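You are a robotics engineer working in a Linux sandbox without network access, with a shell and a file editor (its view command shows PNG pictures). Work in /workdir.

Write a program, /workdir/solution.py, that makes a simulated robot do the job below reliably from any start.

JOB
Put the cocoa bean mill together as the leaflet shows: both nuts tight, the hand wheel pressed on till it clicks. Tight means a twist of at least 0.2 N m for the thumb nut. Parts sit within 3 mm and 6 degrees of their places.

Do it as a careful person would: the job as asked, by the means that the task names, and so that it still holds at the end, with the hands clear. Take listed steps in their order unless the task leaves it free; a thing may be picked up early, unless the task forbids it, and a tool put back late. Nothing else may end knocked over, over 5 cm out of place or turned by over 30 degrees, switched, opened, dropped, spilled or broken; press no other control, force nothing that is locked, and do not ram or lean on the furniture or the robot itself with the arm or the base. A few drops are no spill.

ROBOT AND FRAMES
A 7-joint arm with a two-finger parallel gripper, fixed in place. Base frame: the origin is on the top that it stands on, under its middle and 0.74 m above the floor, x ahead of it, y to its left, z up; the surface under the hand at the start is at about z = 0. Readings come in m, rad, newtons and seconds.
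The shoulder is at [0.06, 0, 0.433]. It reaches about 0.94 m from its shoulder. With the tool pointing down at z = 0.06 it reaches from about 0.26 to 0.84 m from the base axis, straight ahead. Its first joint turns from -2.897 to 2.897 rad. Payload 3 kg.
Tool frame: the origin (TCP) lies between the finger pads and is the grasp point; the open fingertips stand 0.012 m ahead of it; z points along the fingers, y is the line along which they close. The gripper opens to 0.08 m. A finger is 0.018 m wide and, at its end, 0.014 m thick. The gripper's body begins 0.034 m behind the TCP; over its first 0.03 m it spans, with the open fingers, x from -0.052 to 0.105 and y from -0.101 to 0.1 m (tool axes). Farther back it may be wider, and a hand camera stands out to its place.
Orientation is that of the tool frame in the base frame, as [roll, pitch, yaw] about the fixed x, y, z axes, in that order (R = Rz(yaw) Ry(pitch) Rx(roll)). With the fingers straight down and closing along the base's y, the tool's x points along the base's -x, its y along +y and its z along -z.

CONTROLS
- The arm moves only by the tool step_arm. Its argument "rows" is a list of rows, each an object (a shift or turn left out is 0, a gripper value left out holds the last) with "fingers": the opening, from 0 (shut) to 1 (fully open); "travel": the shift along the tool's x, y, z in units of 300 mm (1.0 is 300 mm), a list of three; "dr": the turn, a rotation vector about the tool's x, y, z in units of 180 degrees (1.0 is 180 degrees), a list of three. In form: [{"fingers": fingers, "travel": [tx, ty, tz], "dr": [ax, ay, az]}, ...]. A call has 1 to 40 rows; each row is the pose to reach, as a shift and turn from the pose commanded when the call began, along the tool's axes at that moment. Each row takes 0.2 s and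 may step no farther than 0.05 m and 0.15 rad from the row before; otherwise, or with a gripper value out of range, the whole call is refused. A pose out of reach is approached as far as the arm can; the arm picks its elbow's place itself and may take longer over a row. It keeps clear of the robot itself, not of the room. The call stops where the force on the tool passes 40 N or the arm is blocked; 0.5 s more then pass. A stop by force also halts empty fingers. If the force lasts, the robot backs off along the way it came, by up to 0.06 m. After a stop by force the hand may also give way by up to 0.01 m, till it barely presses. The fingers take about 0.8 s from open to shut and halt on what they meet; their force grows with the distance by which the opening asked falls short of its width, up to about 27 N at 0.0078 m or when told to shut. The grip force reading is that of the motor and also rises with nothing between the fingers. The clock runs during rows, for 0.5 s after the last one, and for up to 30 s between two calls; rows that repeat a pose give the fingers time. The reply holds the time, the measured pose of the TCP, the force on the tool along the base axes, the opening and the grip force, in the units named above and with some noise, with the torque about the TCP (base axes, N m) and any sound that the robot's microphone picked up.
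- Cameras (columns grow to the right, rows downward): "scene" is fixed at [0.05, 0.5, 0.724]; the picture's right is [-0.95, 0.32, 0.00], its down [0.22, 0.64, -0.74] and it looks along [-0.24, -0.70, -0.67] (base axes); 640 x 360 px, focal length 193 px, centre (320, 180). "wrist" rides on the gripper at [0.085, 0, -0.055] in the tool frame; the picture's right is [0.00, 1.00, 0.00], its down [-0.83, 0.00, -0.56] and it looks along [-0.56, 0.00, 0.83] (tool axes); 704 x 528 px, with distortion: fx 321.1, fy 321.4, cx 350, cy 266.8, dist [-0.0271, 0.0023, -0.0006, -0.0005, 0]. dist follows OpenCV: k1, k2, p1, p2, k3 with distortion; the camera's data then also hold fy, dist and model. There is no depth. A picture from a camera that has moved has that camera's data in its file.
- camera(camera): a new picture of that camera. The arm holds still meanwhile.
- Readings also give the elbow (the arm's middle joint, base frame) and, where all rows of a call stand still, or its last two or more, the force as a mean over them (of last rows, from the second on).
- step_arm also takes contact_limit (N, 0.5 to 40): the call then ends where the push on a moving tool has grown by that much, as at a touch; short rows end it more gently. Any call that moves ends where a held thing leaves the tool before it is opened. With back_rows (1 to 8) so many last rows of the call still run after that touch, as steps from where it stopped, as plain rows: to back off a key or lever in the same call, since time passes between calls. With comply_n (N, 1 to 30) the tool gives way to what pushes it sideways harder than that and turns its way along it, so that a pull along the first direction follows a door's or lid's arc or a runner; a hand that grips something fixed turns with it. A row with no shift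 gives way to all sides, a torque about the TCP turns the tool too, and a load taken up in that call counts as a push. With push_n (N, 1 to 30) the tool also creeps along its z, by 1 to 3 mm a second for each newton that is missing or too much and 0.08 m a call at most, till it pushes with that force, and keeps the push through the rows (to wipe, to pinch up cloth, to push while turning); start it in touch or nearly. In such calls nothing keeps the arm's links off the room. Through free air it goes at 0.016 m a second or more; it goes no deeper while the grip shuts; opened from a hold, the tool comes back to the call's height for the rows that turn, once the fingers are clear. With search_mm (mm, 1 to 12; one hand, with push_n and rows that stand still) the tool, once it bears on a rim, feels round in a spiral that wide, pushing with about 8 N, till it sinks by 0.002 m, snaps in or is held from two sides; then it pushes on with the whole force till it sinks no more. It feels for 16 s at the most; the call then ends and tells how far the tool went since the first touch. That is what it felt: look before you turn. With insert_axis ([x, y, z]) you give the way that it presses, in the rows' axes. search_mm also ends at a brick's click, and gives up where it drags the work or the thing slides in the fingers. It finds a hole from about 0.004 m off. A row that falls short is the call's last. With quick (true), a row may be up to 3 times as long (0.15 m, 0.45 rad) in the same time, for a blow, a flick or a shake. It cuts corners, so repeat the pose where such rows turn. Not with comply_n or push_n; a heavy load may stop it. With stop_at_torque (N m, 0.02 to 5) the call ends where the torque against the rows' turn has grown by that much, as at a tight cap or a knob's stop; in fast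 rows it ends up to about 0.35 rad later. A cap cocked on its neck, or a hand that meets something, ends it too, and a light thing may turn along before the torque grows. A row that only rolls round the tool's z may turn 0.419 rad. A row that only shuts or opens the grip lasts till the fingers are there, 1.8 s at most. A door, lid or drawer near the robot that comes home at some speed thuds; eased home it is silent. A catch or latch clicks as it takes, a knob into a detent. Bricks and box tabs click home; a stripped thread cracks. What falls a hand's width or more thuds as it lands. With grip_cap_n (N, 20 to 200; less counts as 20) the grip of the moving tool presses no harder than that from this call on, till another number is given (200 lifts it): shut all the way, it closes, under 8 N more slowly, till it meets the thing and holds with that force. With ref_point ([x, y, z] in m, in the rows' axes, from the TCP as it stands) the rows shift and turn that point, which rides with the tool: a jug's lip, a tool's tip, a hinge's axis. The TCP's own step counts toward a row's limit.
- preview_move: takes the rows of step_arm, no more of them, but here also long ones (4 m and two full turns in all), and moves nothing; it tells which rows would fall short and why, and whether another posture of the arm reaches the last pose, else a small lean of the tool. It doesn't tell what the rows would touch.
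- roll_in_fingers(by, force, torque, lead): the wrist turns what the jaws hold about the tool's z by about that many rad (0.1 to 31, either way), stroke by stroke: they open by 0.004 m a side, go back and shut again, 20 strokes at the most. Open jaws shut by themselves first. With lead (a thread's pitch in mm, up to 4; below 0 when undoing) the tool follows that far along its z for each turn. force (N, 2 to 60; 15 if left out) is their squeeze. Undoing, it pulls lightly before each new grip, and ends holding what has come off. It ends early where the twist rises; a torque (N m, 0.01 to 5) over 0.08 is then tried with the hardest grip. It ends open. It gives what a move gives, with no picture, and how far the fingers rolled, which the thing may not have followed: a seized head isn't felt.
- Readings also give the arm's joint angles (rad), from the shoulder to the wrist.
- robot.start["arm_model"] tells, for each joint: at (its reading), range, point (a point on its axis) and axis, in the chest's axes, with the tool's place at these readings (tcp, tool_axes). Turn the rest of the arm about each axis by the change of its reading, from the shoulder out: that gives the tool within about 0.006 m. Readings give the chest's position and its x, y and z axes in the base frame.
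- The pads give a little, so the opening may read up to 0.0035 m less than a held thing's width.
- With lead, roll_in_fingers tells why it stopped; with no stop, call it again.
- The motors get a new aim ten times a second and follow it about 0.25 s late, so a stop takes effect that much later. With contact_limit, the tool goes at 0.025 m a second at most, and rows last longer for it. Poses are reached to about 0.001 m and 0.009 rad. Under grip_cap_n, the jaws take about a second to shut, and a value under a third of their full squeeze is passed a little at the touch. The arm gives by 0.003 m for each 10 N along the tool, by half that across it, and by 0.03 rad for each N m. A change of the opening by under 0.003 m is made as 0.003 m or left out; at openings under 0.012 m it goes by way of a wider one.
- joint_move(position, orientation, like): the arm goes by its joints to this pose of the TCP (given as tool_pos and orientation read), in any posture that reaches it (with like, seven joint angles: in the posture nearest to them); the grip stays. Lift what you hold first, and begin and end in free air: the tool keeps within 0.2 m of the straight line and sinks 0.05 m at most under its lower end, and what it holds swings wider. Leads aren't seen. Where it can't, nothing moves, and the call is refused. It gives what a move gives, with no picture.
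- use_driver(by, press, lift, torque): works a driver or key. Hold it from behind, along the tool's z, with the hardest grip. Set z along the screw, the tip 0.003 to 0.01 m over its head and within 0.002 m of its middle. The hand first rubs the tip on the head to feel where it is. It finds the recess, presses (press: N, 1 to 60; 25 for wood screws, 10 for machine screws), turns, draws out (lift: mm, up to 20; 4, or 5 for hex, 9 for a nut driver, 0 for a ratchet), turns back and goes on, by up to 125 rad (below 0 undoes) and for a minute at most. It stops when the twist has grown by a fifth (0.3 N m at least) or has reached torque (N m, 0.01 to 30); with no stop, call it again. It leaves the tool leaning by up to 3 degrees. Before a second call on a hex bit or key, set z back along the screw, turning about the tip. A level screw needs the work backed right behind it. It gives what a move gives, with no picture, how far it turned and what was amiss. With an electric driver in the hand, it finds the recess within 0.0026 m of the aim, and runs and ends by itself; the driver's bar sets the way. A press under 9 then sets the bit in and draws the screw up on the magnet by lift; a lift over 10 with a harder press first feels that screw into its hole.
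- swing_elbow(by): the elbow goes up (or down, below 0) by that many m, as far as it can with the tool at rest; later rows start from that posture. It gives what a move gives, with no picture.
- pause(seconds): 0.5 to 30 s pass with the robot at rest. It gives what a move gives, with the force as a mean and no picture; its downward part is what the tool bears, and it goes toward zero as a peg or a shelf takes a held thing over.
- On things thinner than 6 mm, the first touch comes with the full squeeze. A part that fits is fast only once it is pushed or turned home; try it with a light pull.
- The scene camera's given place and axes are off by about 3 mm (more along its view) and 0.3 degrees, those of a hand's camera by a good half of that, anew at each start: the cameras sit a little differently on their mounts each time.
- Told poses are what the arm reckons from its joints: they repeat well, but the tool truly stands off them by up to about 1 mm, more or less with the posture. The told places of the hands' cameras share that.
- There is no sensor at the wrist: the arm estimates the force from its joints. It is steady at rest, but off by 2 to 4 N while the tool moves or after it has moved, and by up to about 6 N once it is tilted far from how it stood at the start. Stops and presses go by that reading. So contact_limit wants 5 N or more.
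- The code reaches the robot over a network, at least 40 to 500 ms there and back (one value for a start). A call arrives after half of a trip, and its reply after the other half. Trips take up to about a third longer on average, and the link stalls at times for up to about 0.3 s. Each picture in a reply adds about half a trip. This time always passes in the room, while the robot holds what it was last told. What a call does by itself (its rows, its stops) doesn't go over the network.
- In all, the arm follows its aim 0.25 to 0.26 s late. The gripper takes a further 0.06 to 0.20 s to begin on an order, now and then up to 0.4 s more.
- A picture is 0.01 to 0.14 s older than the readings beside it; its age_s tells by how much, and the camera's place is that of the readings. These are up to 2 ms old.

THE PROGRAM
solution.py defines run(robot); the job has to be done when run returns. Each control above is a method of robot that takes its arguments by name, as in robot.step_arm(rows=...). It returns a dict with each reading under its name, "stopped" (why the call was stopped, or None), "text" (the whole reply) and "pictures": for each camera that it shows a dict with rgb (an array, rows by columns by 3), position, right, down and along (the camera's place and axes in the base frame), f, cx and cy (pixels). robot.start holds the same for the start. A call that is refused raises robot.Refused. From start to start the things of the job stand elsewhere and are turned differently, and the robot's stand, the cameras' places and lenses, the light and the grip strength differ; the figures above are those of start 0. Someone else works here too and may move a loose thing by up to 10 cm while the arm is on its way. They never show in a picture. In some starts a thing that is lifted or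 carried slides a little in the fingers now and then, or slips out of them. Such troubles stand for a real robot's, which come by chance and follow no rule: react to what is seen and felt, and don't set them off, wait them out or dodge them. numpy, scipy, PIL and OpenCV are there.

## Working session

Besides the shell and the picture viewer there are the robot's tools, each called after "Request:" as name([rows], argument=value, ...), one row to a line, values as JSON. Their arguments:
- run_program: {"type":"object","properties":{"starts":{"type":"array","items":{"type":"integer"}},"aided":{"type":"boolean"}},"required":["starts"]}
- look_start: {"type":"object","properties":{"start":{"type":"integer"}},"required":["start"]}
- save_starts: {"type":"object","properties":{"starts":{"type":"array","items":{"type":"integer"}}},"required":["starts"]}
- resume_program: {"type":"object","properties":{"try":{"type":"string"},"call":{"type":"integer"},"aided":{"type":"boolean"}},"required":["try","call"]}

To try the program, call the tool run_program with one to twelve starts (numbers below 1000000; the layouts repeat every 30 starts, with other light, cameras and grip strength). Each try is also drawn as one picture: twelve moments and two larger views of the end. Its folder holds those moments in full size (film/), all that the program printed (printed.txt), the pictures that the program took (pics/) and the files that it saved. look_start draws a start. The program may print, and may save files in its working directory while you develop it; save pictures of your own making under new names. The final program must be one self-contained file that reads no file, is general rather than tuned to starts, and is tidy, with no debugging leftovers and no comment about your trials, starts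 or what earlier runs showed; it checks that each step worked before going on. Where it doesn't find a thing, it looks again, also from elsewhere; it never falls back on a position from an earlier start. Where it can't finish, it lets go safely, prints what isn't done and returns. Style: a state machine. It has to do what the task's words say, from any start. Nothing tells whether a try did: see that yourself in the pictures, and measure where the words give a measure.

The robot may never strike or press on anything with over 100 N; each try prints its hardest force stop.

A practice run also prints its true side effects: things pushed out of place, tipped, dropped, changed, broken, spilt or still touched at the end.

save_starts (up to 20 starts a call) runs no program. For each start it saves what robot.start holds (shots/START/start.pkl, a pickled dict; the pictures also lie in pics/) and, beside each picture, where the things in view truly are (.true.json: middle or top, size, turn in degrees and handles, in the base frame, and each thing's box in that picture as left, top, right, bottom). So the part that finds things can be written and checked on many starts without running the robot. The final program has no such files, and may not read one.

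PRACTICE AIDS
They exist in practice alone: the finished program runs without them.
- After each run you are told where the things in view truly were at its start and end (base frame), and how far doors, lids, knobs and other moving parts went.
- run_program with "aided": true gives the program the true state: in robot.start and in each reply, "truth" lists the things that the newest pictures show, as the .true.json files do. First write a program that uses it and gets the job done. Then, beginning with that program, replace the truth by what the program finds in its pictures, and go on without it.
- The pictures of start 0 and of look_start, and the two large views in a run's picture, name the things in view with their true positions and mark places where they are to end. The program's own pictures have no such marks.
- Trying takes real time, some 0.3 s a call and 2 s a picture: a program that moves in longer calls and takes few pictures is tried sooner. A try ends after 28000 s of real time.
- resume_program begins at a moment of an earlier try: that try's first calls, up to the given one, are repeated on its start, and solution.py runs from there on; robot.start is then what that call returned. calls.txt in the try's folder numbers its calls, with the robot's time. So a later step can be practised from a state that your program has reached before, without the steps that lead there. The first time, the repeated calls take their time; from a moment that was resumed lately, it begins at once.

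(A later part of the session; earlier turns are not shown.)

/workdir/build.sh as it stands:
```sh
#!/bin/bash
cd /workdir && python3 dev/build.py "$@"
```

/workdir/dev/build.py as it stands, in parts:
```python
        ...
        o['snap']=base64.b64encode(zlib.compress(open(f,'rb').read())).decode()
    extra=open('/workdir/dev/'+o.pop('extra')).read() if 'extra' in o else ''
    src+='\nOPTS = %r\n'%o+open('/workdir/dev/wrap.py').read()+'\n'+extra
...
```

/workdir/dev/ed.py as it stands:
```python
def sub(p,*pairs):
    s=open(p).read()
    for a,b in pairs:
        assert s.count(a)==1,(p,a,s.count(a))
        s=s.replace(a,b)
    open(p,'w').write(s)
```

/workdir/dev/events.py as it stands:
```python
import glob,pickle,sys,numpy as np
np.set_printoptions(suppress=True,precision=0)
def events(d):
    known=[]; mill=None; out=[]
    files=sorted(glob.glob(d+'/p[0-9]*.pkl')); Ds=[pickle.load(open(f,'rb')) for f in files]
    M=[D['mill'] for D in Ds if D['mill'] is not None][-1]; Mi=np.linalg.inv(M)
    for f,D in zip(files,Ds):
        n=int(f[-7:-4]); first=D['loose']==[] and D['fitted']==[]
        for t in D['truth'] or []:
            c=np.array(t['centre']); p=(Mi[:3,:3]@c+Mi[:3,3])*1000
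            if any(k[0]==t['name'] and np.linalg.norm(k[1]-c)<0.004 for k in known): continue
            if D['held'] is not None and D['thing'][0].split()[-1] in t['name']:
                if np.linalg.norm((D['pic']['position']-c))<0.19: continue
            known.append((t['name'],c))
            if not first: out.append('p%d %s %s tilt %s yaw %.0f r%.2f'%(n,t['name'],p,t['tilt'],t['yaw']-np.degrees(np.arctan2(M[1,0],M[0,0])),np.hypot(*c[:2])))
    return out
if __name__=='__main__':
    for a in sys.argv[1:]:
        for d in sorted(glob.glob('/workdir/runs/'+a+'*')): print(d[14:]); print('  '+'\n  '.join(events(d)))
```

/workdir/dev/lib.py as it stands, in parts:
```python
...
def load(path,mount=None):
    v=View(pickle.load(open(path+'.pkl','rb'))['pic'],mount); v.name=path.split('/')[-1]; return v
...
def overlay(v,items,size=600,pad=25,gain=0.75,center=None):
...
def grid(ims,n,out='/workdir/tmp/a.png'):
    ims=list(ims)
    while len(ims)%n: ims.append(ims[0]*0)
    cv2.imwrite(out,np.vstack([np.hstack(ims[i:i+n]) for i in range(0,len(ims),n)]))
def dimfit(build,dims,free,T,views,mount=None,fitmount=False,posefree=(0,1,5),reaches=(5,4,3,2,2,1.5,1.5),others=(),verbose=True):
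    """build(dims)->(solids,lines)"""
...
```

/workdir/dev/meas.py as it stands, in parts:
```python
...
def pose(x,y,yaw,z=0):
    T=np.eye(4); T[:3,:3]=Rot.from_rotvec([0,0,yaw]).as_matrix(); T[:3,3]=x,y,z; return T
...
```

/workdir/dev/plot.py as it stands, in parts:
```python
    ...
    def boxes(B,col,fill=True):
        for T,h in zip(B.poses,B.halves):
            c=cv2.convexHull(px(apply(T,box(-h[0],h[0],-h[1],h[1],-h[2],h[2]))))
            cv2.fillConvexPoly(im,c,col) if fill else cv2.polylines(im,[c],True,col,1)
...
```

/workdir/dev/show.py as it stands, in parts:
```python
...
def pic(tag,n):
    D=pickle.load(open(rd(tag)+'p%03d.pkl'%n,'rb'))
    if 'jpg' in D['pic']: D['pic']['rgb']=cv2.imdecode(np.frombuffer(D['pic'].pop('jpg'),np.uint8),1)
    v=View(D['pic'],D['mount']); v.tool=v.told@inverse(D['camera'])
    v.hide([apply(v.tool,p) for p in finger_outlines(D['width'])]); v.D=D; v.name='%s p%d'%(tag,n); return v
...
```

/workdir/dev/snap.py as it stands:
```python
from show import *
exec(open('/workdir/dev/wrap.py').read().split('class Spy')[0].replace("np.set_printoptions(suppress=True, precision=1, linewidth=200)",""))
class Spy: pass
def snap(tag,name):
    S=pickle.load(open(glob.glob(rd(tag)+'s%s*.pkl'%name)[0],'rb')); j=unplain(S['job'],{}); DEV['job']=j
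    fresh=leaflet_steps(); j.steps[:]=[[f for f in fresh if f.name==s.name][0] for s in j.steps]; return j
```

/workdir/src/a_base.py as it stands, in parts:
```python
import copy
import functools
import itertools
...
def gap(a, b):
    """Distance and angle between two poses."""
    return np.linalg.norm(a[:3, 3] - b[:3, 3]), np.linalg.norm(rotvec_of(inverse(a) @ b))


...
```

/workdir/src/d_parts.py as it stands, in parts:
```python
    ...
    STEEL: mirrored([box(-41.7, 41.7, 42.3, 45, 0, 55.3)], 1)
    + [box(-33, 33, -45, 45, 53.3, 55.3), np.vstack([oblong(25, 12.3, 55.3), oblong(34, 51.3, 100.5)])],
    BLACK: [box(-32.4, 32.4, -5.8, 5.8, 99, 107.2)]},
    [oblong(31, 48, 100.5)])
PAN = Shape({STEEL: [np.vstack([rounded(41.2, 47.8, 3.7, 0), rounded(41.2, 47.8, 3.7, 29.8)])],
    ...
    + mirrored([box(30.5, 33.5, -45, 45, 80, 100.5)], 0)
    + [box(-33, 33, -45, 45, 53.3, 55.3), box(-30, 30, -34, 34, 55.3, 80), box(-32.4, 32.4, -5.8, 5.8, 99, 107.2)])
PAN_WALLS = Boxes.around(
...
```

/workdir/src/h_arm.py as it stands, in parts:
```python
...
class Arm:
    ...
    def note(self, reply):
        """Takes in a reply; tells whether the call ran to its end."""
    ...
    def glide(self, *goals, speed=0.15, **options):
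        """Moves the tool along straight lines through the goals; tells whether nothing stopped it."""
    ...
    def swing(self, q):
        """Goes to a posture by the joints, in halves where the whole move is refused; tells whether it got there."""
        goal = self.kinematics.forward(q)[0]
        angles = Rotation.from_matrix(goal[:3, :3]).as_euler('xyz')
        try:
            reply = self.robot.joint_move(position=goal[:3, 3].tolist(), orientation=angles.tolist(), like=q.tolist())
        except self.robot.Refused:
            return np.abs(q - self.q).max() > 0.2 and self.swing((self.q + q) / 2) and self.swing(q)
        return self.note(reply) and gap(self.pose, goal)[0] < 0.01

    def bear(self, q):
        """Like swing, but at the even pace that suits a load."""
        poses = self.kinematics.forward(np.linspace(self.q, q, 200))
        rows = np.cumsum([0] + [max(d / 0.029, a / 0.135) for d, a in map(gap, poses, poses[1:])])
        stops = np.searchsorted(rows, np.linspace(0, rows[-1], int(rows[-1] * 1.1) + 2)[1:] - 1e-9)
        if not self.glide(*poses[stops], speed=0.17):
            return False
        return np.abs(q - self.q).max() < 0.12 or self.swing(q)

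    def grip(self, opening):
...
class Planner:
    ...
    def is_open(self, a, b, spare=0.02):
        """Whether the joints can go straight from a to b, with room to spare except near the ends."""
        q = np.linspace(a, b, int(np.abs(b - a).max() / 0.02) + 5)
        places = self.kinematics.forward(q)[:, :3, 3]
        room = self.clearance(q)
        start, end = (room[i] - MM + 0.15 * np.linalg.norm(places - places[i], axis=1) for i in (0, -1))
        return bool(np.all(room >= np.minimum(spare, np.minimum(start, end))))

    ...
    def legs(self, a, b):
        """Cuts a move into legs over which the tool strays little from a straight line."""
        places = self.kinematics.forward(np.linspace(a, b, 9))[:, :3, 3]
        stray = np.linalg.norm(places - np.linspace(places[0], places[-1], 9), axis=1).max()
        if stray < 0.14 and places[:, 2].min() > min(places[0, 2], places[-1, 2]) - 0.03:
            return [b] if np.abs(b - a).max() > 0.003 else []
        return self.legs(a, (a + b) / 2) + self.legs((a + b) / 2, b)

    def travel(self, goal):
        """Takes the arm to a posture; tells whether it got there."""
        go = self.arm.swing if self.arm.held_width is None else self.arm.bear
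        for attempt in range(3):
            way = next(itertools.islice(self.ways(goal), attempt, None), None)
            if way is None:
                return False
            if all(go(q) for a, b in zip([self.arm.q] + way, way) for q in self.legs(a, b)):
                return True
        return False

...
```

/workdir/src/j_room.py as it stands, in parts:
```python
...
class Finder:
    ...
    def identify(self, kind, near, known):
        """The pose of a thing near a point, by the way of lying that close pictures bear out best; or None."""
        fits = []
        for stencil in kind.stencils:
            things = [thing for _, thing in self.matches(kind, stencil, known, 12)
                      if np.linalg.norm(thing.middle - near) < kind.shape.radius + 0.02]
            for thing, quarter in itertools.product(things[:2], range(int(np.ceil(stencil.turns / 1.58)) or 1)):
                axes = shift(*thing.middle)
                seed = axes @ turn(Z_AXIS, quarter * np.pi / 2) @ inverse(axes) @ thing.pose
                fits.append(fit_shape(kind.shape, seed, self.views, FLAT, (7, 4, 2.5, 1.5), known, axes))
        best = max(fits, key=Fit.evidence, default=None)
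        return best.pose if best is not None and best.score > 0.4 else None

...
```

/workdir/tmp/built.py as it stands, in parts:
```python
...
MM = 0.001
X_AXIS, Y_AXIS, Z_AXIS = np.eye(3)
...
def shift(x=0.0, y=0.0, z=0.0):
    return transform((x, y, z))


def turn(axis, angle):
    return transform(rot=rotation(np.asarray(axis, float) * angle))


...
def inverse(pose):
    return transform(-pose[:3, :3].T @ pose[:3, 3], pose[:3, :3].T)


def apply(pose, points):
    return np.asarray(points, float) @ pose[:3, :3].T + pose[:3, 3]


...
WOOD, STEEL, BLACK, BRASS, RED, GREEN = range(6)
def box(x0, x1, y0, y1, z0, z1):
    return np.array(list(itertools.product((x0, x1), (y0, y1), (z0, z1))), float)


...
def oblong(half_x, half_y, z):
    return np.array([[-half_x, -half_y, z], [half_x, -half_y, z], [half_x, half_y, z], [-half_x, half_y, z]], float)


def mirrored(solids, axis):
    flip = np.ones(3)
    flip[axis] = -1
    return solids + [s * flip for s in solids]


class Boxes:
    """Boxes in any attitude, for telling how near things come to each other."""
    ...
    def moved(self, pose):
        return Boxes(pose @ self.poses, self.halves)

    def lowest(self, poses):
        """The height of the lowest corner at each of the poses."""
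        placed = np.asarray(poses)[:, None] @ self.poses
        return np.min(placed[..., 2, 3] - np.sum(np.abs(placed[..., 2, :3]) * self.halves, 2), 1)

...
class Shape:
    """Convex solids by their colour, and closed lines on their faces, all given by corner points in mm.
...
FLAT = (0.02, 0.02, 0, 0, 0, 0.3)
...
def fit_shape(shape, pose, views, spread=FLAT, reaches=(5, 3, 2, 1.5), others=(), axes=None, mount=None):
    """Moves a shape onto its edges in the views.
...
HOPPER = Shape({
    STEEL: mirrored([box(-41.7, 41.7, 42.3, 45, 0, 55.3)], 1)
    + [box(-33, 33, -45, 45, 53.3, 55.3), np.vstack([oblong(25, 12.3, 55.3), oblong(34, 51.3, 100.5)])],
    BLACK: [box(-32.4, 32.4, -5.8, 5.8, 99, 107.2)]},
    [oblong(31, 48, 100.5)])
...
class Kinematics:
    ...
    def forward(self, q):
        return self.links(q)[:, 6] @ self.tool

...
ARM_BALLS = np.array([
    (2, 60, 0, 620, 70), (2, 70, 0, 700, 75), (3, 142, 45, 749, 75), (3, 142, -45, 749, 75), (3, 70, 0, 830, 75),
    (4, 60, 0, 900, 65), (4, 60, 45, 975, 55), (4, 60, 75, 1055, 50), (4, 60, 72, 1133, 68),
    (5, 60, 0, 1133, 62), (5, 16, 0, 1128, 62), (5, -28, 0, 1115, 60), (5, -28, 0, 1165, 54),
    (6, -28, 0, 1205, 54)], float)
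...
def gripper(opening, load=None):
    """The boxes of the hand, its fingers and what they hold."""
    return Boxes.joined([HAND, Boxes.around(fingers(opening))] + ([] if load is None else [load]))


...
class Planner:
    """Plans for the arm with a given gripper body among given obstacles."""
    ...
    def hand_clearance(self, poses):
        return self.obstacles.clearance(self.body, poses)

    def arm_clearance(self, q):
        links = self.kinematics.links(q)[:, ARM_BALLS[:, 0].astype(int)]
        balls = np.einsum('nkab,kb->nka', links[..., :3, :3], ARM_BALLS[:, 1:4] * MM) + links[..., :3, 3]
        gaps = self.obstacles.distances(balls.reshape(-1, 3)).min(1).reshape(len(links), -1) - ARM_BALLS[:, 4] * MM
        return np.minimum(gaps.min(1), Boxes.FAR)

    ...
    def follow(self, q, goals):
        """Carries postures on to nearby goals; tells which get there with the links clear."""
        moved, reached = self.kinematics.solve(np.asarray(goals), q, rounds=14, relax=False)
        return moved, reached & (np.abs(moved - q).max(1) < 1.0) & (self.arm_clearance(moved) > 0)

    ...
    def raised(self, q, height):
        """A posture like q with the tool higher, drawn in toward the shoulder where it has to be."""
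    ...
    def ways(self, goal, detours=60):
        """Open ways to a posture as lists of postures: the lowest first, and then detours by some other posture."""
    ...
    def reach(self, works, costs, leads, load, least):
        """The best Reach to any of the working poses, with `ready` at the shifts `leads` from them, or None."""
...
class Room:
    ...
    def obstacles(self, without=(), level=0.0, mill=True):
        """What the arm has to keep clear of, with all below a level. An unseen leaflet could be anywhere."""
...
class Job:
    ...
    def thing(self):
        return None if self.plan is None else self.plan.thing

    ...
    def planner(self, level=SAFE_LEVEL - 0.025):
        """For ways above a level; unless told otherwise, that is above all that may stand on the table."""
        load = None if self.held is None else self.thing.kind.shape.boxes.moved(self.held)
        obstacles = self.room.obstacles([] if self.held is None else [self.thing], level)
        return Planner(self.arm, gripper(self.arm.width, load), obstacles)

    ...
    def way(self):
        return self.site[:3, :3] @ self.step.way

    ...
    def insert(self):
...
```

View /workdir/tmp/a.png

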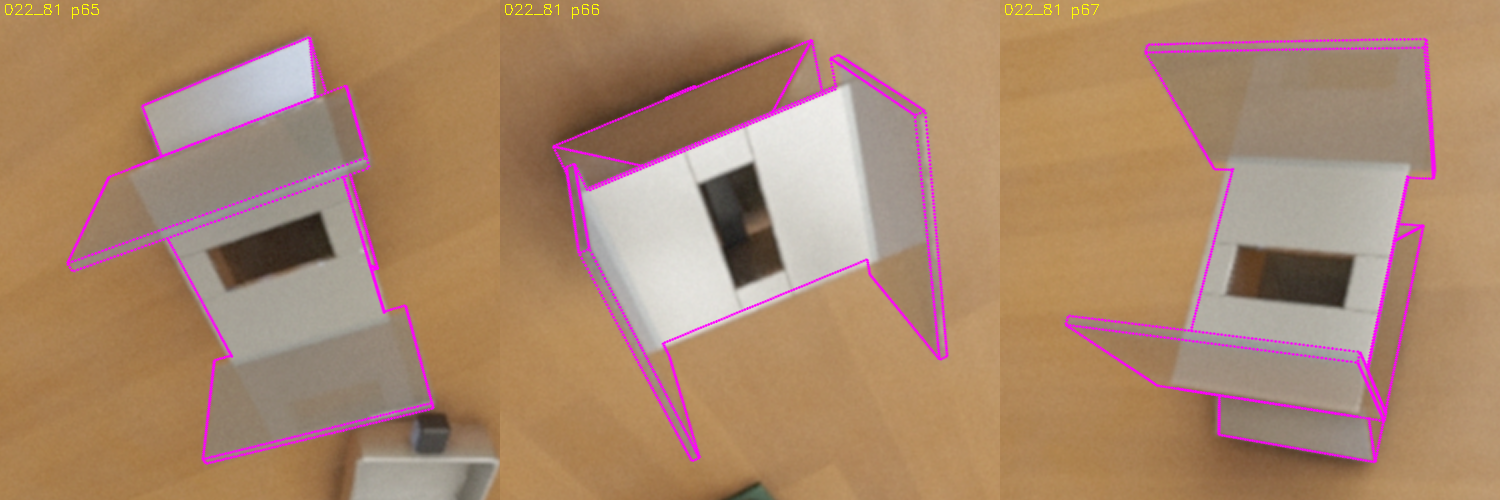

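```bash
cd /workdir && export OMP_NUM_THREADS=1 OPENBLAS_NUM_THREADS=1 && ls runs/022_start70 | grep carry; head -c 1500 runs/022_start70/calls.txt; cat > dev/t3.py <<'EOF'
from snap import *
np.set_printoptions(precision=2)
for name in ('080_carry','211_carry','313_carry'):
    j=snap('022_70',name); put=j.plan.put
    print(name,'q',j.arm.q,'\n ready',put.ready_posture,'\n above',put.above_posture)
    pl=j.planner(level=0.0); 
    q,_=pl.follow(j.arm.q[None],[j.reach.ready]); j.arm.q=q[0]; j.arm.pose=j.reach.ready
    goal=pl.raised(put.ready_posture,0.025)
    w=next(pl.ways(goal,detours=0),None); print(w)
print(j.arm.kinematics.low,j.arm.kinematics.high)
EOF
cd dev && python3 t3.py; grep -n -B8 -A3 REFUSED ../runs/022_start76/log.txt | cut -c1-200 | head -70;  grep -n -B8 -A8 REFUSED ../runs/022_start73/log.txt | cut -c1-200
```

```text
s055_carry.pkl
s080_carry.pkl
s108_carry.pkl
s136_carry.pkl
s164_carry.pkl
s191_carry.pkl
s211_carry.pkl
s240_carry.pkl
s276_carry.pkl
s313_carry.pkl
1 2.6 s joint_move
2 3.9 s pause
3 4.2 s camera
4 8.9 s joint_move
5 10.2 s pause
6 10.5 s camera
7 13.5 s joint_move
8 14.9 s pause
9 15.1 s camera
10 22.7 s joint_move
11 24.0 s pause
12 24.3 s camera
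13 27.3 s joint_move
14 28.5 s pause
15 28.9 s camera
16 32.8 s joint_move
17 34.1 s pause
18 34.3 s camera
19 36.9 s joint_move
20 38.1 s pause
21 38.4 s camera
22 41.1 s joint_move
23 42.2 s joint_move
24 43.5 s pause
25 43.7 s camera
26 47.7 s step_arm
27 49.9 s joint_move
28 52.0 s joint_move
29 53.2 s pause
30 53.5 s camera
31 58.3 s step_arm
32 59.5 s pause
33 59.8 s camera
34 61.7 s step_arm
35 64.8 s joint_move
36 66.0 s pause
37 66.3 s camera
38 70.0 s joint_move
39 71.2 s pause
40 71.5 s camera
41 74.1 s joint_move
42 75.3 s pause
43 75.6 s camera
44 79.8 s joint_move
45 81.0 s pause
46 81.3 s camera
47 84.6 s step_arm
48 87.5 s joint_move
49 88.7 s pause
50 89.0 s camera
51 93.8 s step_arm
52 95.0 s pause
53 95.3 s camera
54 99.1 s step_arm
55 100.7 s step_arm
56 102.0 s step_arm
57 106.5 s step_arm
58 108.7 s joint_move
59 110.4 s step_arm
60 111.3 s step_arm
61 112.6 s pause
62 112.9 s camera
63 114.5 s step_arm
64 115.7 s pause
65 116.0 s camera
66 122.0 s step_arm
67 123.4 s step_arm
68 124.7 s pause
69 124.9 s camera
70 127.4 s step_arm
71 128.3 s step_arm
72 129.9 s step_arm
73 132.8 s joint_move
74 134.0 s pause
75 134.2 s camera
76 139.0 s step_arm
77 140.3 s pause
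78 140.5 s camera
79 144.4 s step_arm
80 145.8 s step_arm
81 147.2 s step_arm
82 148.6 s step_080_carry q [-0.3   0.79 -0.05  2.45 -0.34 -0.28 -0.01] 
 ready [-1.04  0.2   0.75  2.94 -0.26  0.21 -2.4 ] 
 above [-1.08  0.19  0.8   2.95 -0.22  0.22 -2.42]
[array([-0.32,  0.69, -0.03,  2.51, -0.36, -0.23, -0.01]), array([-1.17, -0.36,  1.2 ,  2.93,  0.81,  0.65, -3.11]), array([-1.44,  0.04,  1.3 ,  2.97,  0.2 ,  0.31, -2.7 ])]
211_carry q [ 0.51  0.75  0.01  2.4  -0.13 -0.   -2.9 ] 
 ready [-0.66  0.44  0.76  2.64  2.07 -0.34 -1.26] 
 above [-0.68  0.44  0.78  2.64  2.08 -0.35 -1.28]
[array([ 0.49,  0.53,  0.03,  2.51, -0.13,  0.11, -2.91]), array([-1.09,  0.37,  1.16,  2.6 ,  2.39, -0.51, -1.63]), array([-0.84,  0.42,  0.93,  2.63,  2.2 , -0.42, -1.41])]
313_carry q [ 0.52  0.74 -0.01  2.42 -0.14 -0.02  0.35] 
 ready [-0.53  0.19  0.14  2.94 -1.    0.03 -0.01] 
 above [-0.56  0.17  0.18  2.95 -0.95  0.04 -0.05]
[array([ 0.45,  0.35,  0.07,  2.58, -0.12,  0.21,  0.32]), array([-1.22,  0.09,  0.92,  2.98, -0.63,  0.13, -0.3 ]), array([-1.22,  0.09,  0.92,  2.98, -0.63,  0.13, -0.3 ])]
[-2.81 -1.68 -2.81  0.53 -2.81 -0.53 -3.6 ] [2.81 1.68 2.81 2.98 2.81 3.07 2.03]
389-   #280 pause  -> [-237.7  -90.8   46.9] F[-1.7 -0.8 -0.5] w39.1 
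390-   p056 see_thing 0.90 n132 at [-237.   -91.5    0. ] moved [ 0.3 -0.1  0. ] rot [0. 0. 0.]
391-[pick] right thumb nut t=654 #281 real 730 
392-   #282 step_arm {'contact_limit': 8} -> [-237.5  -91.4   16.6] F[ 0.4 -0.5 -1. ] w39.1 
393-   #283 step_arm  -> [-237.6  -91.5   16.7] F[ 0.4 -0.7 -0.5] w24.4 
394-[carry] right thumb nut t=659 #283 real 734 
395-   #284 step_arm  -> [-237.6  -90.9   46.4] F[ 0.2  0.  -1.3] w24.4 
396-   #285 step_arm  -> [-237.2  -91.4  137.7] F[-0.1 -2.  -1. ] w24.4 
397:   REFUSED joint_move it found no way there; nothing moved
398-   #286 joint_move  -> [-237.9  -64.9  129.3] F[ 0.1 -1.8 -1. ] w24.4 
399-   #287 joint_move  -> [-237.9  -91.   136.6] F[-0.1 -0.2 -0.7] w24.4 
400-   #288 step_arm  -> [ 51.7   0.1 252.8] F[ 0.5 -0.4 -0.4] w24.4 
--
488-   #355 step_arm  -> [-180.3 -117.   158.7] F[-0.1  0.3 -3.3] w32.2 
489-[choose] hand wheel t=941 #355 real 1044 
490-   plan hand wheel at [-180.2 -118.8   28.7] tilt 90 w58 o70 lean 30 cost 2.1 -> mill [ 95.5 -18.3  79.4] lean 30 cost 0.6
491-[approach] hand wheel t=941 #355 real 1044 
492-   #356 step_arm  -> [-180.2 -117.   158.3] F[-0.1  0.3 -3.4] w69.0 
493-   #357 joint_move  -> [-179.9 -117.2  318.6] F[-0.7  0.  -3. ] w69.0 
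494-   #358 joint_move  -> [-217.5 -111.2  175.9] F[ 0.4 -0.3 -2.4] w69.0 
495-   #359 joint_move  -> [ -59.3 -102.1  420.5] F[-1.5 -2.   0.3] w69.0 
496:   REFUSED joint_move it found no way there; nothing moved
497-   #360 joint_move  -> [ -96.3 -116.9  252. ] F[-0.7 -3.4  0.5] w69.0 
498:   REFUSED joint_move it found no way there; nothing moved
499-   #361 joint_move  -> [-136.2 -132.5  194.9] F[ 1.  -1.7  0. ] w69.0 
500:   REFUSED joint_move it found no way there; nothing moved
501-   #362 joint_move  -> [-158.7 -141.4  174.8] F[ 0.1 -2.1  0.9] w69.0 
502:   REFUSED joint_move it found no way there; nothing moved
503:   REFUSED joint_move it found no way there; nothing moved
504:   REFUSED joint_move it found no way there; nothing moved
505-   #363 joint_move  -> [-158.6 -142.3  215. ] F[-0.8 -3.2  1.3] w69.0 
506:   REFUSED joint_move it found no way there; nothing moved
507:   REFUSED joint_move it found no way there; nothing moved
508-[back_off] hand wheel t=957 #363 real 1055 there is no way to the part
509-[mislay] hand wheel t=957 #363 real 1055 
510-[search] hand wheel t=957 #363 real 1055 
503-   #352 step_arm {'contact_limit': 8} -> [359.1  -6.6  19.9] F[ 0.   0.9 -0.6] w28.8 
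504-   #353 step_arm  -> [359.2  -6.6  19.8] F[ 0.2  0.4 -0.2] w18.1 
505-[carry] nib pan t=865 #353 real 928 
506-   #354 step_arm  -> [365.3   1.5  47.3] F[ 0.9  1.  -1.2] w18.1 
507-   #355 step_arm  -> [365.4   2.  144.9] F[ 1.3  0.5 -0.8] w18.1 
508-[set_aside] nib pan t=868 #355 real 935 the way is blocked
509-[carry] nib pan t=868 #355 real 935 
510-   #356 step_arm  -> [429.9 262.4 246.2] F[ 0.2  0.6 -1.3] w18.1 
511:   REFUSED joint_move it found no way there; nothing moved
512-   #357 joint_move  -> [398.9 280.3 201.2] F[ 1.5  0.1 -0.4] w18.1 
513-   #358 joint_move  -> [428.8 262.9 247.4] F[ 0.5  0.2 -0.2] w18.1 
514-   #359 step_arm  -> [399.9 178.2 353.4] F[ 0.7  0.6 -1.4] w18.1 
515-   #360 joint_move  -> [399.9 178.8 353.9] F[ 0.3  1.  -1.5] w18.1 
516-   #361 step_arm  -> [399.4 176.6  93.9] F[ 1.1  0.6 -0.7] w18.1 
517-   #362 step_arm {'contact_limit': 10} -> [400.3 178.8  68.9] F[ 1.8  0.5 -0.9] w18.1 
518-[set_down] nib pan t=886 #362 real 958 
519-   #363 pause  -> [400.2 178.7  69. ] F[ 1.7  0.5 -0.8] w18.1 
```

```bash
cd /workdir && export OMP_NUM_THREADS=1 OPENBLAS_NUM_THREADS=1 && cat > dev/t3.py <<'EOF'
from show import *
vs=[pic('022_81',i) for i in (65,66,67)]
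t=[t for t in vs[0].D['truth'] if 'hopper' in t['name']][0]
P=shift(*t['centre'])@turn(Z_AXIS,np.radians(t['yaw']))@turn(X_AXIS,np.pi)@shift(z=-0.0536)
f=fit_shape(HOPPER,P,vs,(0.02,0.02,0.003,0.05,0.05,0.3),(7,4,2.5,1.5),(),shift(*t['centre']))
def build(d):
    return (mirrored([box(-d['lx'], d['lx'], d['li'], d['lo'], 0, d['lz'])], 1)
    + [box(-d['px'], d['px'], -45, 45, d['p0'], d['p1']), np.vstack([oblong(d['fx'], d['fy'], 55.3), oblong(34, 51.3, 100.5)]),box(-32.4, 32.4, -5.8, 5.8, 99, 107.2)],
    [oblong(31, 48, 100.5),oblong(d['sx'],d['sy'],d['p0'])])
d=dict(lx=41.7,li=42.3,lo=45,lz=55.3,px=33,p0=53.3,p1=55.3,fx=25,fy=12.3,sx=22,sy=9)
m=vs[0].D['mount']
d,T,m=dimfit(build,d,['lx','li','lo','lz','px','p0','p1','fx','fy','sx','sy'],f.pose,vs,m,posefree=(0,1,2,3,4,5))
so,li=build(d); sh=Shape({STEEL:so},li)
print(fit_shape(sh,T,vs,FLAT,(2,1.5)).score)
grid([overlay(x,[(sh,T)],size=600,pad=20) for x in vs],3)
EOF
cd dev && python3 t3.py
```

```text
inl 0.51 rms 0.20 pose [0.7522 0.1447 0.1069] [ -14.9316 -178.7517   -0.5921] mount [-0.0956  0.5789 -1.2842] [-0.261   0.0773  0.0644] {'lx': 41.78, 'li': 42.0, 'lo': 45.05, 'lz': 50.83, 'px': 33.89, 'p0': 51.44, 'p1': 51.46, 'fx': 26.18, 'fy': 17.54, 'sx': 21.66, 'sy': 9.7}
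0.5241695152374378
```

View /workdir/tmp/a.png

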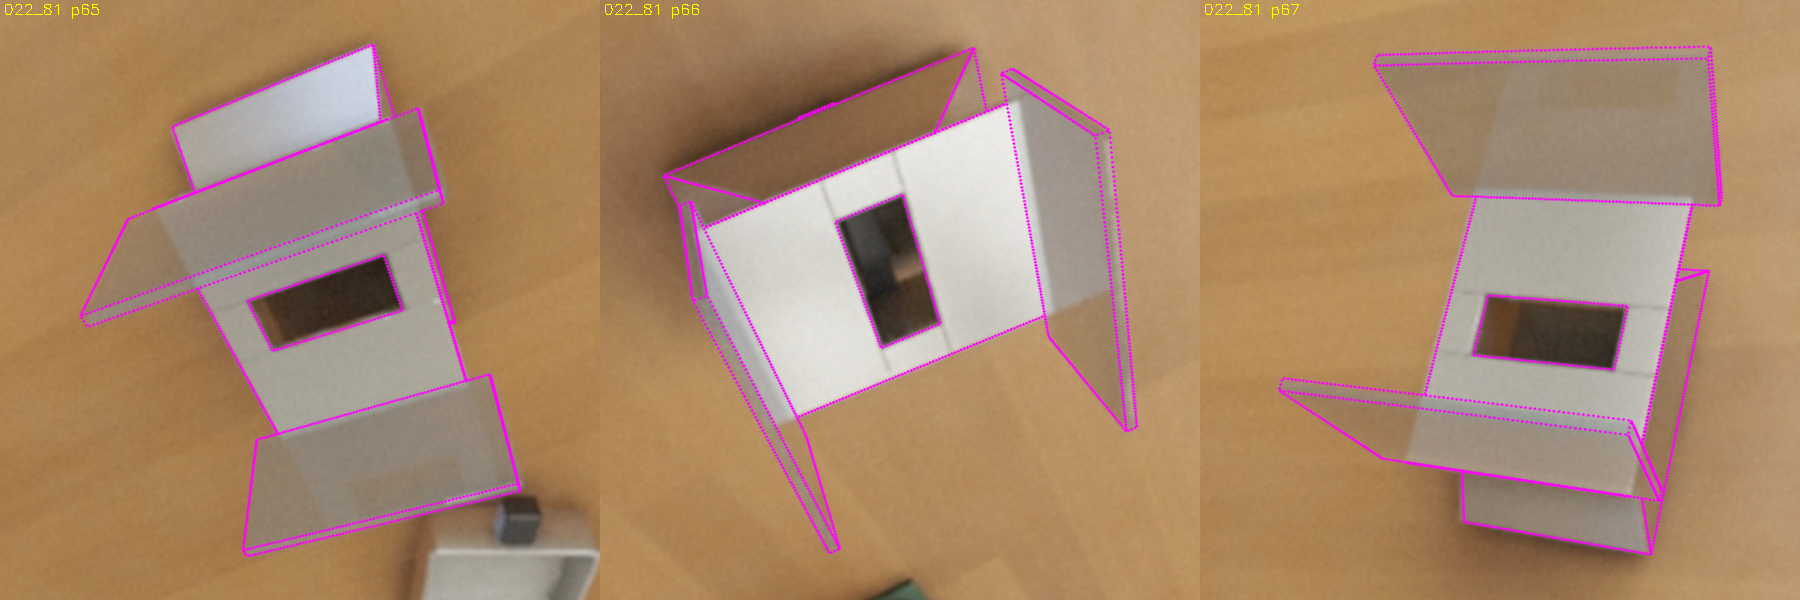

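```bash
cd /workdir && export OMP_NUM_THREADS=1 OPENBLAS_NUM_THREADS=1 && cat dev/ed.py && cat dev/build.py && cat > tmp/e.py <<'EOF'
import sys; sys.path.insert(0,'/workdir/dev')
from ed import sub
sub('/workdir/src/d_parts.py',
("""    + [box(-33, 33, -45, 45, 53.3, 55.3), np.vstack([oblong(25, 12.3, 55.3), oblong(34, 51.3, 100.5)])],""",
 """    + [box(-33.8, 33.8, -45, 45, 52, 55.3), np.vstack([oblong(25, 12.3, 55.3), oblong(34, 51.3, 100.5)])],"""),
("""    [oblong(31, 48, 100.5)])""","""    [oblong(31, 48, 100.5), oblong(21.7, 9.7, 52)])"""),
("""    + [box(-33, 33, -45, 45, 53.3, 55.3), box(-30, 30""","""    + [box(-34, 34, -45, 45, 52, 55.3), box(-30, 30"""))
sub('/workdir/src/j_room.py',("best.score > 0.4 else None","best.score > 0.32 else None"))
sub('/workdir/src/a_base.py',("import copy\n","import contextlib\nimport copy\n"))
sub('/workdir/src/h_arm.py',
('''        """Goes to a posture by the joints, in halves where the whole move is refused; tells whether it got there."""
        goal = self.kinematics.forward(q)[0]
        angles = Rotation.from_matrix(goal[:3, :3]).as_euler('xyz')
        try:
            reply = self.robot.joint_move(position=goal[:3, 3].tolist(), orientation=angles.tolist(), like=q.tolist())
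        except self.robot.Refused:
            return np.abs(q - self.q).max() > 0.2 and self.swing((self.q + q) / 2) and self.swing(q)
        return self.note(reply) and gap(self.pose, goal)[0] < 0.01

    def bear(self, q):
        """Like swing, but at the even pace that suits a load."""
        poses = self.kinematics.forward(np.linspace(self.q, q, 200))
''','''        """Goes to a posture by the joints; tells whether it got there."""
        goal = self.kinematics.forward(q)[0]
        angles = Rotation.from_matrix(goal[:3, :3]).as_euler('xyz')
        reply = self.robot.joint_move(position=goal[:3, 3].tolist(), orientation=angles.tolist(), like=q.tolist())
        return self.note(reply) and self.is_at(goal)

    def bear(self, a, b):
        """Takes the tool the way that the joints would from posture a to b, at the even pace that suits a load."""
        poses = self.kinematics.forward(np.linspace(a, b, 200))
'''),
('''        if not self.glide(*poses[stops], speed=0.17):
            return False
        return np.abs(q - self.q).max() < 0.12 or self.swing(q)
''','''        return self.glide(*poses[stops], speed=0.17) and self.is_at(poses[-1])

    def is_at(self, goal):
        distance, angle = gap(self.pose, goal)
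        return distance < 0.01 and angle < 0.1
'''),
('''    def travel(self, goal):
        """Takes the arm to a posture; tells whether it got there."""
        go = self.arm.swing if self.arm.held_width is None else self.arm.bear
''','''    def go(self, a, b):
        """Goes over one leg: by the joints if the hand is empty, else by rows, in which the elbow may go its own way."""
        arm = self.arm
        with contextlib.suppress(arm.robot.Refused):
            if arm.held_width is None and np.abs(a - arm.q).max() < 0.2:
                return arm.swing(b)
        arrived = arm.bear(a, b)
        with contextlib.suppress(arm.robot.Refused):
            if arrived and np.abs(b - arm.q).max() > 0.2 and self.is_open(arm.q, b):
                return arm.swing(b)
        return arrived

    def travel(self, goal):
        """Takes the arm to a posture; tells whether it got there."""
'''),
('''            if all(go(q) for a, b in zip([self.arm.q] + way, way) for q in self.legs(a, b)):
''','''            if all(self.go(*leg) for a, b in zip([self.arm.q] + way, way) for leg in self.legs(a, b)):
'''),
('''            return [b] if np.abs(b - a).max() > 0.003 else []''','''            return [(a, b)] if np.abs(b - a).max() > 0.003 else []'''))
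EOF
python3 tmp/e.py && cd dev && python3 ident.py && ls ../runs/022_start81 | grep "^s33"
```

```text
def sub(p,*pairs):
    s=open(p).read()
    for a,b in pairs:
        assert s.count(a)==1,(p,a,s.count(a))
        s=s.replace(a,b)
    open(p,'w').write(s)
import sys,glob,pickle,zlib,base64,ast,os
src=''.join(open(f).read() for f in sorted(glob.glob('/workdir/src/*.py')))
a=sys.argv[1] if len(sys.argv)>1 else 'dict()'
if a!='final':
    o=eval(a)
    if 'resume' in o:
        tag,call=o.pop('resume')[:2]
        fs=sorted(glob.glob('/workdir/runs/%s*/s%s*.pkl'%(tag,call if isinstance(call,str) else '%03d_'%call)),key=os.path.getmtime); f=fs[-1]; print(f)
        o['snap']=base64.b64encode(zlib.compress(open(f,'rb').read())).decode()
    extra=open('/workdir/dev/'+o.pop('extra')).read() if 'extra' in o else ''
    src+='\nOPTS = %r\n'%o+open('/workdir/dev/wrap.py').read()+'\n'+extra
ast.parse(src); open('/workdir/solution.py','w').write(src)
020_47 bearing block stencils 4 0.4s top [(np.float32(0.9), [-125, -109]), (np.float32(0.81), [-125, -111]), (np.float32(0.74), [-124, -110]), (np.float32(0.67), [-98, -85]), (np.float32(0.64), [-96, -80]), (np.float32(0.64), [-113, -89]), (np.float32(0.63), [-131, -135])] leads [[-125, -109], [-98, -85]]
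   1.5s score 0.73 up [1. 0. 0.] [-124. -110.    8.]
020_47 clamp bar stencils 3 0.3s top [(np.float32(0.76), [-2, -131]), (np.float32(0.76), [-6, -127]), (np.float32(0.75), [-1, -131]), (np.float32(0.75), [-7, -131]), (np.float32(0.74), [-7, -133]), (np.float32(0.71), [-3, -134]), (np.float32(0.65), [-106, 194])] leads [[-2, -131], [-106, 194]]
   0.8s score 0.78 up [1. 0. 0.] [-109.  200.    8.]
020_50 hand wheel stencils 4 0.2s top [] leads []
   1.4s score 0.70 up [ 0.  0. -1.] [ -91. -368.    8.]
020_36 clamp bar stencils 3 0.3s top [(np.float32(1.1), [-219, 33]), (np.float32(1.02), [-218, 34]), (np.float32(0.91), [-207, 16]), (np.float32(0.91), [-207, 16]), (np.float32(0.91), [-230, 49]), (np.float32(0.91), [-207, 16]), (np.float32(0.91), [-231, 50])] leads [[-219, 33], [-231, 52]]
   0.8s score 0.80 up [0. 0. 1.] [-218.   32.    6.]
020_39 nib pan stencils 7 0.5s top [(np.float32(1.05), [-225, -288]), (np.float32(1.01), [-226, -285]), (np.float32(0.68), [-202, -299]), (np.float32(0.63), [-197, -284]), (np.float32(0.61), [-199, -293]), (np.float32(0.59), [-203, -301]), (np.float32(0.59), [-205, -307])] leads [[-225, -288]]
   4.5s score 0.65 up [0. 0. 1.] [-225. -287.   15.]
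020_38 bean hopper stencils 4 0.3s top [(np.float32(0.74), [125, -100]), (np.float32(0.63), [115, -98]), (np.float32(0.61), [144, -134]), (np.float32(0.58), [131, -66]), (np.float32(0.57), [120, -88]), (np.float32(0.57), [109, -77]), (np.float32(0.55), [138, -112])] leads [[125, -100]]
   2.0s score 0.48 up [ 0.  0. -1.] [ 124. -101.   36.]
020_47 hand wheel stencils 4 0.2s top [(np.float32(0.42), [193, -38]), (np.float32(0.35), [200, -51])] leads []
   NONE
s331_lost.pkl
s332_mislay.pkl
s332_search.pkl
s335_inspect.pkl
```

```bash
cd /workdir && ./build.sh "dict(verbose=1, resume=('022_start81','332_mislay'), limit=1500)"
```

```text
/workdir/runs/022_start81/s332_mislay.pkl
```

Request:
resume_program(try="022_start81", call=332, aided=true)

```text
start 81: the program ran to its end; ended at 1340 s after 280 calls; force stops 0; side effects: none; picture: runs/023_start81/film.png
truly, at the start (base frame, m): brass bearing block middle [0.634, 0.224, 0.009], turned -29.0 degrees; clamp bar middle [0.423, 0.127, 0.006], turned 118.0 degrees; drive roller middle [0.225, 0.317, 0.027], turned -84.0 degrees; bean hopper middle [0.553, 0.088, 0.054], turned -93.0 degrees; nib pan middle [0.767, 0.35, 0.015], turned -31.0 degrees; thumb nut middle [0.627, 0.394, 0.008], turned -153.0 degrees; hand wheel middle [0.676, 0.038, 0.015], turned -19.0 degrees
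truly, at the end (base frame, m): drive roller middle [0.489, 0.249, 0.074], turned -90.0 degrees; bean hopper middle [0.638, 0.005, 0.041], turned -135.0 degrees; nib pan middle [0.767, 0.35, 0.015], turned -31.0 degrees
[back_off] bean hopper t=968 #401 real 110 the hand met something
[back_off] bean hopper t=1000 #419 real 137 the hand met something
[back_off] bean hopper t=1032 #437 real 164 the hand met something
[back_off] bean hopper t=1064 #455 real 192 the hand met something
[back_off] bean hopper t=1096 #473 real 220 the hand met something
[back_off] bean hopper t=1130 #491 real 248 the hand met something
[back_off] bean hopper t=1162 #509 real 275 the hand met something
[back_off] bean hopper t=1194 #527 real 301 the hand met something
[back_off] bean hopper t=1226 #545 real 329 the hand met something
[back_off] bean hopper t=1258 #563 real 354 the hand met something
[back_off] bean hopper t=1290 #581 real 380 the hand met something
[back_off] bean hopper t=1322 #599 real 407 the hand met something
[give_up] bean hopper t=1339 #612 real 424
```

```bash
cd /workdir && export OMP_NUM_THREADS=1 OPENBLAS_NUM_THREADS=1 && head -130 runs/023_start81/log.txt | cut -c1-220 | grep -v pause; python3 dev/events.py 023
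```

```text
[mislay] bean hopper t=0 #332 real 0 the part slipped from the fingers
[search] bean hopper t=0 #332 real 0 
   #333 joint_move  -> [ 47.4 -27.  321.1] F[-0.3 -1.4 -2.2] w17.2 
   leads ['[ 271.6 -122.8   36.3]']
[inspect] bean hopper t=851 #335 real 4 
   #336 joint_move  -> [ 259.9 -141.2  206.9] F[-0.8 -2.2 -0.2] w17.2 
   #339 joint_move  -> [301.8 -92.7 202.8] F[-0.2  0.4 -2.9] w17.2 
   #342 joint_move  -> [235.9  -0.3 152.5] F[ 1.1 -1.3 -0.2] w17.2 
   found bean hopper at [ 271.8 -122.8   36.3] up [0.0, 0.0, -1.0]
[choose] bean hopper t=865 #344 real 18 
   plan bean hopper at [ 271.8 -122.8  107.2] tilt 180 w3 o15 lean 5 cost 17.9 -> PARK [ 150.1 -208.2   71.7] lean 60 cost 17.8
[approach] bean hopper t=865 #344 real 22 
   #345 step_arm  -> [235.9  -0.7 152.2] F[ 1.2 -1.5 -0.2] w14.0 
   #346 joint_move  -> [279.2 -80.  226. ] F[-1.   0.  -0.2] w14.0 
   p068 see_thing 0.52 n571 at [ 272.3 -122.8  107.2] moved [ 0.5 -0.   0. ] rot [-0.   0.  -0.1]
   #349 step_arm {'contact_limit': 10} -> [279.  -79.7 130.9] F[-0.5 -1.2  0.1] w14.0 
   p069 see_thing 0.46 n880 at [ 272.3 -122.8  107.2] moved [ 0. -0.  0.] rot [-0.   0.   0.1]
[pick] bean hopper t=882 #351 real 34 
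   #352 step_arm {'contact_limit': 8} -> [279.9 -80.2 100.2] F[ 0.1 -1.7  1. ] w14.0 
   #353 step_arm  -> [279.9 -80.2 100. ] F[-0.4 -1.1  1.2] w3.1 
[carry] bean hopper t=887 #353 real 37 
   #354 step_arm  -> [279.7 -80.1 130.1] F[ 0.4 -0.6 -4.4] w3.1 
   #355 step_arm  -> [279.2 -78.4 170.1] F[ 0.3 -1.1 -4.6] w3.1 
   #356 step_arm  -> [ 212.  -138.   135.2] F[ 0.6 -0.5 -3. ] w3.1 
   #357 step_arm  -> [ 149.9 -207.9  165.6] F[ 2.1  0.1 -5.1] w3.1 
   #358 step_arm  -> [ 150.  -208.9  126.5] F[ 1.1 -0.2 -2. ] w3.1 
   #359 step_arm {'contact_limit': 10} -> [ 149.9 -208.1  102. ] F[ 1.3  0.  -2.3] w3.1 
[set_down] bean hopper t=896 #359 real 48 
   p070 see_held 0.56 n876 at [  0.8 -43.9  -8.6] moved [ 1.  -0.2 -1.3] rot [-0.2 -0.3  0.1]
   #362 step_arm {'contact_limit': 6} -> [ 150.5 -207.9   70.3] F[ 1.4 -0.4  0.1] w3.1 
   #363 step_arm  -> [ 150.7 -208.2   69.3] F[ 0.9 -1.  -0.7] w10.9 
   #364 step_arm  -> [ 150.2 -208.3  101.9] F[ 1.5 -0.2 -2.8] w10.9 
   #365 step_arm  -> [ 150.2 -207.8  196.5] F[ 1.2 -0.5 -2.2] w10.9 
[mislay] bean hopper t=905 #365 real 57 
[search] bean hopper t=905 #365 real 57 
   #366 joint_move  -> [ 140.4 -217.8  321.2] F[ 0.1 -1.   0. ] w10.9 
   leads ['[ 142.8 -275.8   38.5]']
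[inspect] bean hopper t=909 #368 real 60 
   #369 joint_move  -> [ 130.7 -296.3  209.4] F[ 0.3 -1.  -0.2] w10.9 
   #372 joint_move  -> [ 192.5 -222.7  194.5] F[-0.4 -0.7 -1. ] w10.9 
   #375 joint_move  -> [ 136.4 -159.1  165.3] F[ 1.  -0.5 -1.1] w10.9 
   found bean hopper at [ 144.5 -275.9   38.5] up [0.99, 0.0, -0.17]
[choose] bean hopper t=920 #377 real 73 
   plan bean hopper at [ 194.  -226.5   50.4] tilt 100 w12 o24 lean 55 cost 2.7 -> mill [  0.   0. 149.] lean 45 cost 0.8
[approach] bean hopper t=920 #377 real 73 
   #378 step_arm  -> [ 136.4 -159.3  165.2] F[ 1.  -0.5 -1.2] w24.2 
   #379 joint_move  -> [ 120.7 -299.8  198. ] F[-0.2  0.1  0.5] w24.2 
   #380 joint_move  -> [ 121.  -299.6  158.5] F[-1.  -0.9  1. ] w24.2 
   p075 see_thing 0.35 n632 at [ 193.7 -226.3   50.4] moved [-0.3  0.2  0. ] rot [ 0.   0.  -0.1]
   #383 step_arm {'contact_limit': 10} -> [ 121.  -298.9   81.1] F[-0.7 -2.2  2.3] w24.2 stopped in row 19: TOUCH
[back_off] bean hopper t=936 #383 real 83 the hand met something
[mislay] bean hopper t=936 #383 real 83 
   #384 step_arm  -> [ 120.1 -298.7  157.6] F[-0.5 -1.4 -0.6] w24.2 
[search] bean hopper t=937 #384 real 84 
   #385 joint_move  -> [ 144.9 -337.   321. ] F[-0.4 -1.  -1. ] w24.2 
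   leads ['[ 144.2 -275.4   38.5]']
[inspect] bean hopper t=941 #387 real 88 
   #388 joint_move  -> [ 158.9 -373.1  180.1] F[-1.9 -0.8  0.3] w24.2 
   #391 joint_move  -> [ 221.6 -213.9  180.5] F[-0.3 -0.1 -1.2] w24.2 
   #394 joint_move  -> [ 159.  -177.3  179.5] F[ 1.1 -0.5  0.4] w24.2 
   found bean hopper at [ 144.6 -275.8   38.5] up [0.99, 0.0, -0.17]
[choose] bean hopper t=954 #396 real 101 
   plan bean hopper at [ 194.  -226.4   50.4] tilt 100 w12 o24 lean 55 cost 5.7 -> mill [  0.   0. 149.] lean 45 cost 0.9
[approach] bean hopper t=954 #396 real 101 
   #397 step_arm  -> [ 159.  -177.4  179.3] F[ 1.1 -0.5  0.5] w24.2 
   #398 joint_move  -> [ 120.5 -299.5  157.8] F[-0.2 -1.2  0.6] w24.2 
   p080 see_thing 0.40 n628 at [ 195.8 -224.3   50.4] moved [1.8 2.2 0. ] rot [0. 0. 0.]
   #401 step_arm {'contact_limit': 10} -> [ 122.  -297.9   80.9] F[-0.8 -1.9  2.4] w24.2 stopped in row 18: TOUCH
[back_off] bean hopper t=968 #401 real 110 the hand met something
[mislay] bean hopper t=968 #401 real 110 
   #402 step_arm  -> [ 122.  -296.8  157.8] F[-1.2 -2.7  0. ] w24.2 
[search] bean hopper t=969 #402 real 111 
   #403 joint_move  -> [ 147.  -335.8  321.4] F[-0.6 -0.8 -2.5] w24.2 
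   leads ['[ 143.7 -276.6   38.5]']
[inspect] bean hopper t=973 #405 real 114 
   #406 joint_move  -> [ 158.6 -373.7  179.9] F[-1.8 -2.2 -1. ] w24.2 
   #409 joint_move  -> [ 220.9 -215.5  180.3] F[ 0.3 -2.4 -1.7] w24.2 
   #412 joint_move  -> [ 157.8 -178.9  179.1] F[ 0.7  0.  -1.4] w24.2 
   found bean hopper at [ 144.5 -275.8   38.5] up [0.99, 0.0, -0.17]
[choose] bean hopper t=986 #414 real 128 
   plan bean hopper at [ 194.  -226.5   50.4] tilt 100 w12 o24 lean 55 cost 8.7 -> mill [  0.   0. 149.] lean 45 cost 0.9
[approach] bean hopper t=986 #414 real 128 
   #415 step_arm  -> [ 158.5 -179.1  179.8] F[ 1.4  0.3 -2. ] w24.2 
   #416 joint_move  -> [ 120.4 -299.7  157.8] F[-0.3 -0.9 -0.1] w24.2 
   p085 see_thing 0.40 n635 at [ 195.8 -223.9   50.4] moved [1.8 2.6 0. ] rot [-0.  -0.   0.1]
   #419 step_arm {'contact_limit': 10} -> [ 122.9 -297.    81. ] F[-0.4 -1.   1.6] w24.2 stopped in row 19: TOUCH
[back_off] bean hopper t=1000 #419 real 137 the hand met something
[mislay] bean hopper t=1000 #419 real 137 
   #420 step_arm  -> [ 122.4 -297.   158.2] F[-1.6 -1.6 -0.3] w24.2 
[search] bean hopper t=1002 #420 real 138 
   #421 joint_move  -> [ 146.8 -335.3  321.3] F[-1.6 -0.9 -2.2] w24.2 
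   leads ['[ 144.7 -276.6   38.5]']
[inspect] bean hopper t=1006 #423 real 142 
   #424 joint_move  -> [ 159.4 -374.   179.8] F[ 0.  -1.8 -0.4] w24.2 
   #427 joint_move  -> [ 222.4 -215.6  179.5] F[-0.5 -0.8 -1. ] w24.2 
   #430 joint_move  -> [ 159.6 -179.4  179.6] F[ 3.  -1.1 -0.5] w24.2 
   found bean hopper at [ 144.8 -275.8   38.5] up [0.99, 0.0, -0.17]
[choose] bean hopper t=1018 #432 real 155 
   plan bean hopper at [ 194.2 -226.4   50.4] tilt 100 w12 o24 lean 55 cost 11.7 -> mill [  0.   0. 149.] lean 45 cost 0.9
[approach] bean hopper t=1018 #432 real 155 
   #433 step_arm  -> [ 159.6 -179.3  179.5] F[ 2.9 -0.9 -0.4] w24.2 
   #434 joint_move  -> [ 121.  -300.2  157.5] F[-0.5 -0.5  1.2] w24.2 
   p090 see_thing 0.39 n635 at [ 195.8 -224.    50.4] moved [1.6 2.4 0. ] rot [ 0.  0. -0.]
023_start81
  p64 clamp bar [-51.   1.  86.] tilt 0 yaw 180 r0.51
  p64 brass bearing block [-51.   1.  71.] tilt 0 yaw -180 r0.51
  p64 clamp bar [52.  0. 86.] tilt 0 yaw -0 r0.60
  p64 drive roller [  9. -19.  74.] tilt 90 yaw -90 r0.55
  p64 idle roller [ 0. 19. 74.] tilt 90 yaw -90 r0.56
  p64 bean hopper [ 272. -123.   54.] tilt 180 yaw 170 r0.77
  p64 nib pan [287.  82.  15.] tilt 0 yaw -31 r0.84
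  p64 thumb nut [51.  0. 99.] tilt 0 yaw -170 r0.59
  p64 thumb nut [-51.   1.  99.] tilt 0 yaw 114 r0.51
  p64 hand wheel [ 78. -18.  74.] tilt 90 yaw -90 r0.61
  p64 leaflet [ 36. 327. 133.] tilt 0 yaw -3 r0.79
  p65 brass bearing block [51.  0. 71.] tilt 0 yaw 180 r0.59
  p71 bean hopper [ 156. -264.   41.] tilt 99 yaw -135 r0.64
```

```bash
cd /workdir && export OMP_NUM_THREADS=1 OPENBLAS_NUM_THREADS=1 && python3 dev/show.py 023_81:75,72 -f; ls runs/023_start81/film; cat > dev/t3.py <<'EOF'
from snap import *
np.set_printoptions(precision=3)
j=snap('023_81','383_back_off'); a=j.arm; print(a.q); print(a.pose); print(j.plan.take.ready,j.plan.take.ready_posture)
pl=Planner(a,gripper(a.width),j.room.obstacles())
print(pl.hand_clearance(a.pose[None]), pl.arm_clearance(a.q))
for i in range(len(pl.body.halves)):
    b=Boxes(pl.body.poses[i:i+1],pl.body.halves[i:i+1]); print(i,b.lowest(a.pose[None]), Planner(a,b,j.thing.kind.shape.boxes.moved(j.thing.pose)).hand_clearance(a.pose[None]))
links=a.kinematics.links(a.q)[:,ARM_BALLS[:,0].astype(int)]
balls=np.einsum('nkab,kb->nka', links[..., :3, :3], ARM_BALLS[:, 1:4] * MM) + links[..., :3, 3]
print(np.c_[apply(inverse(j.room.mill),balls[0])*1000,ARM_BALLS[:,4]].round())
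EOF
cd dev; python3 t3.py
```

```text
00_0s.png
01_50s.png
02_89s.png
03_115s.png
04_169s.png
05_240s.png
06_333s.png
07_569s.png
08_865s.png
09_1014s.png
10_1188s.png
11_1340s.png
[-0.316  0.717  0.091  2.162  1.927  0.796  0.272]
[[ 0.401  0.708  0.582  0.601]
 [ 0.404 -0.707  0.581 -0.031]
 [ 0.822  0.002 -0.569  0.081]
 [ 0.     0.     0.     1.   ]]
[[ 0.409  0.706  0.577  0.6  ]
 [ 0.409 -0.708  0.576 -0.032]
 [ 0.816 -0.    -0.578  0.063]
 [ 0.     0.     0.     1.   ]] [-0.324  0.767  0.099  2.13   1.93   0.785  0.253]
[-0.001] [0.04]
0 [0.079] [0.034]
1 [0.084] [0.04]
2 [0.057] [0.04]
3 [0.157] [0.04]
4 [0.135] [0.04]
5 [0.12] [0.04]
6 [0.067] [-0.001]
7 [0.076] [0.013]
8 [0.067] [-0.001]
9 [0.076] [0.012]
[[-303. -305.  574.   70.]
 [-246. -323.  628.   75.]
 [-150. -301.  620.   75.]
 [-172. -388.  615.   75.]
 [ -72. -363.  558.   75.]
 [ -44. -366.  493.   65.]
 [  11. -392.  431.   55.]
 [  56. -410.  361.   50.]
 [  75. -409.  285.   68.]
 [  18. -368.  269.   62.]
 [   7. -396.  237.   62.]
 [ -10. -429.  209.   60.]
 [  20. -400.  181.   54.]
 [  43. -377.  158.   54.]]
```

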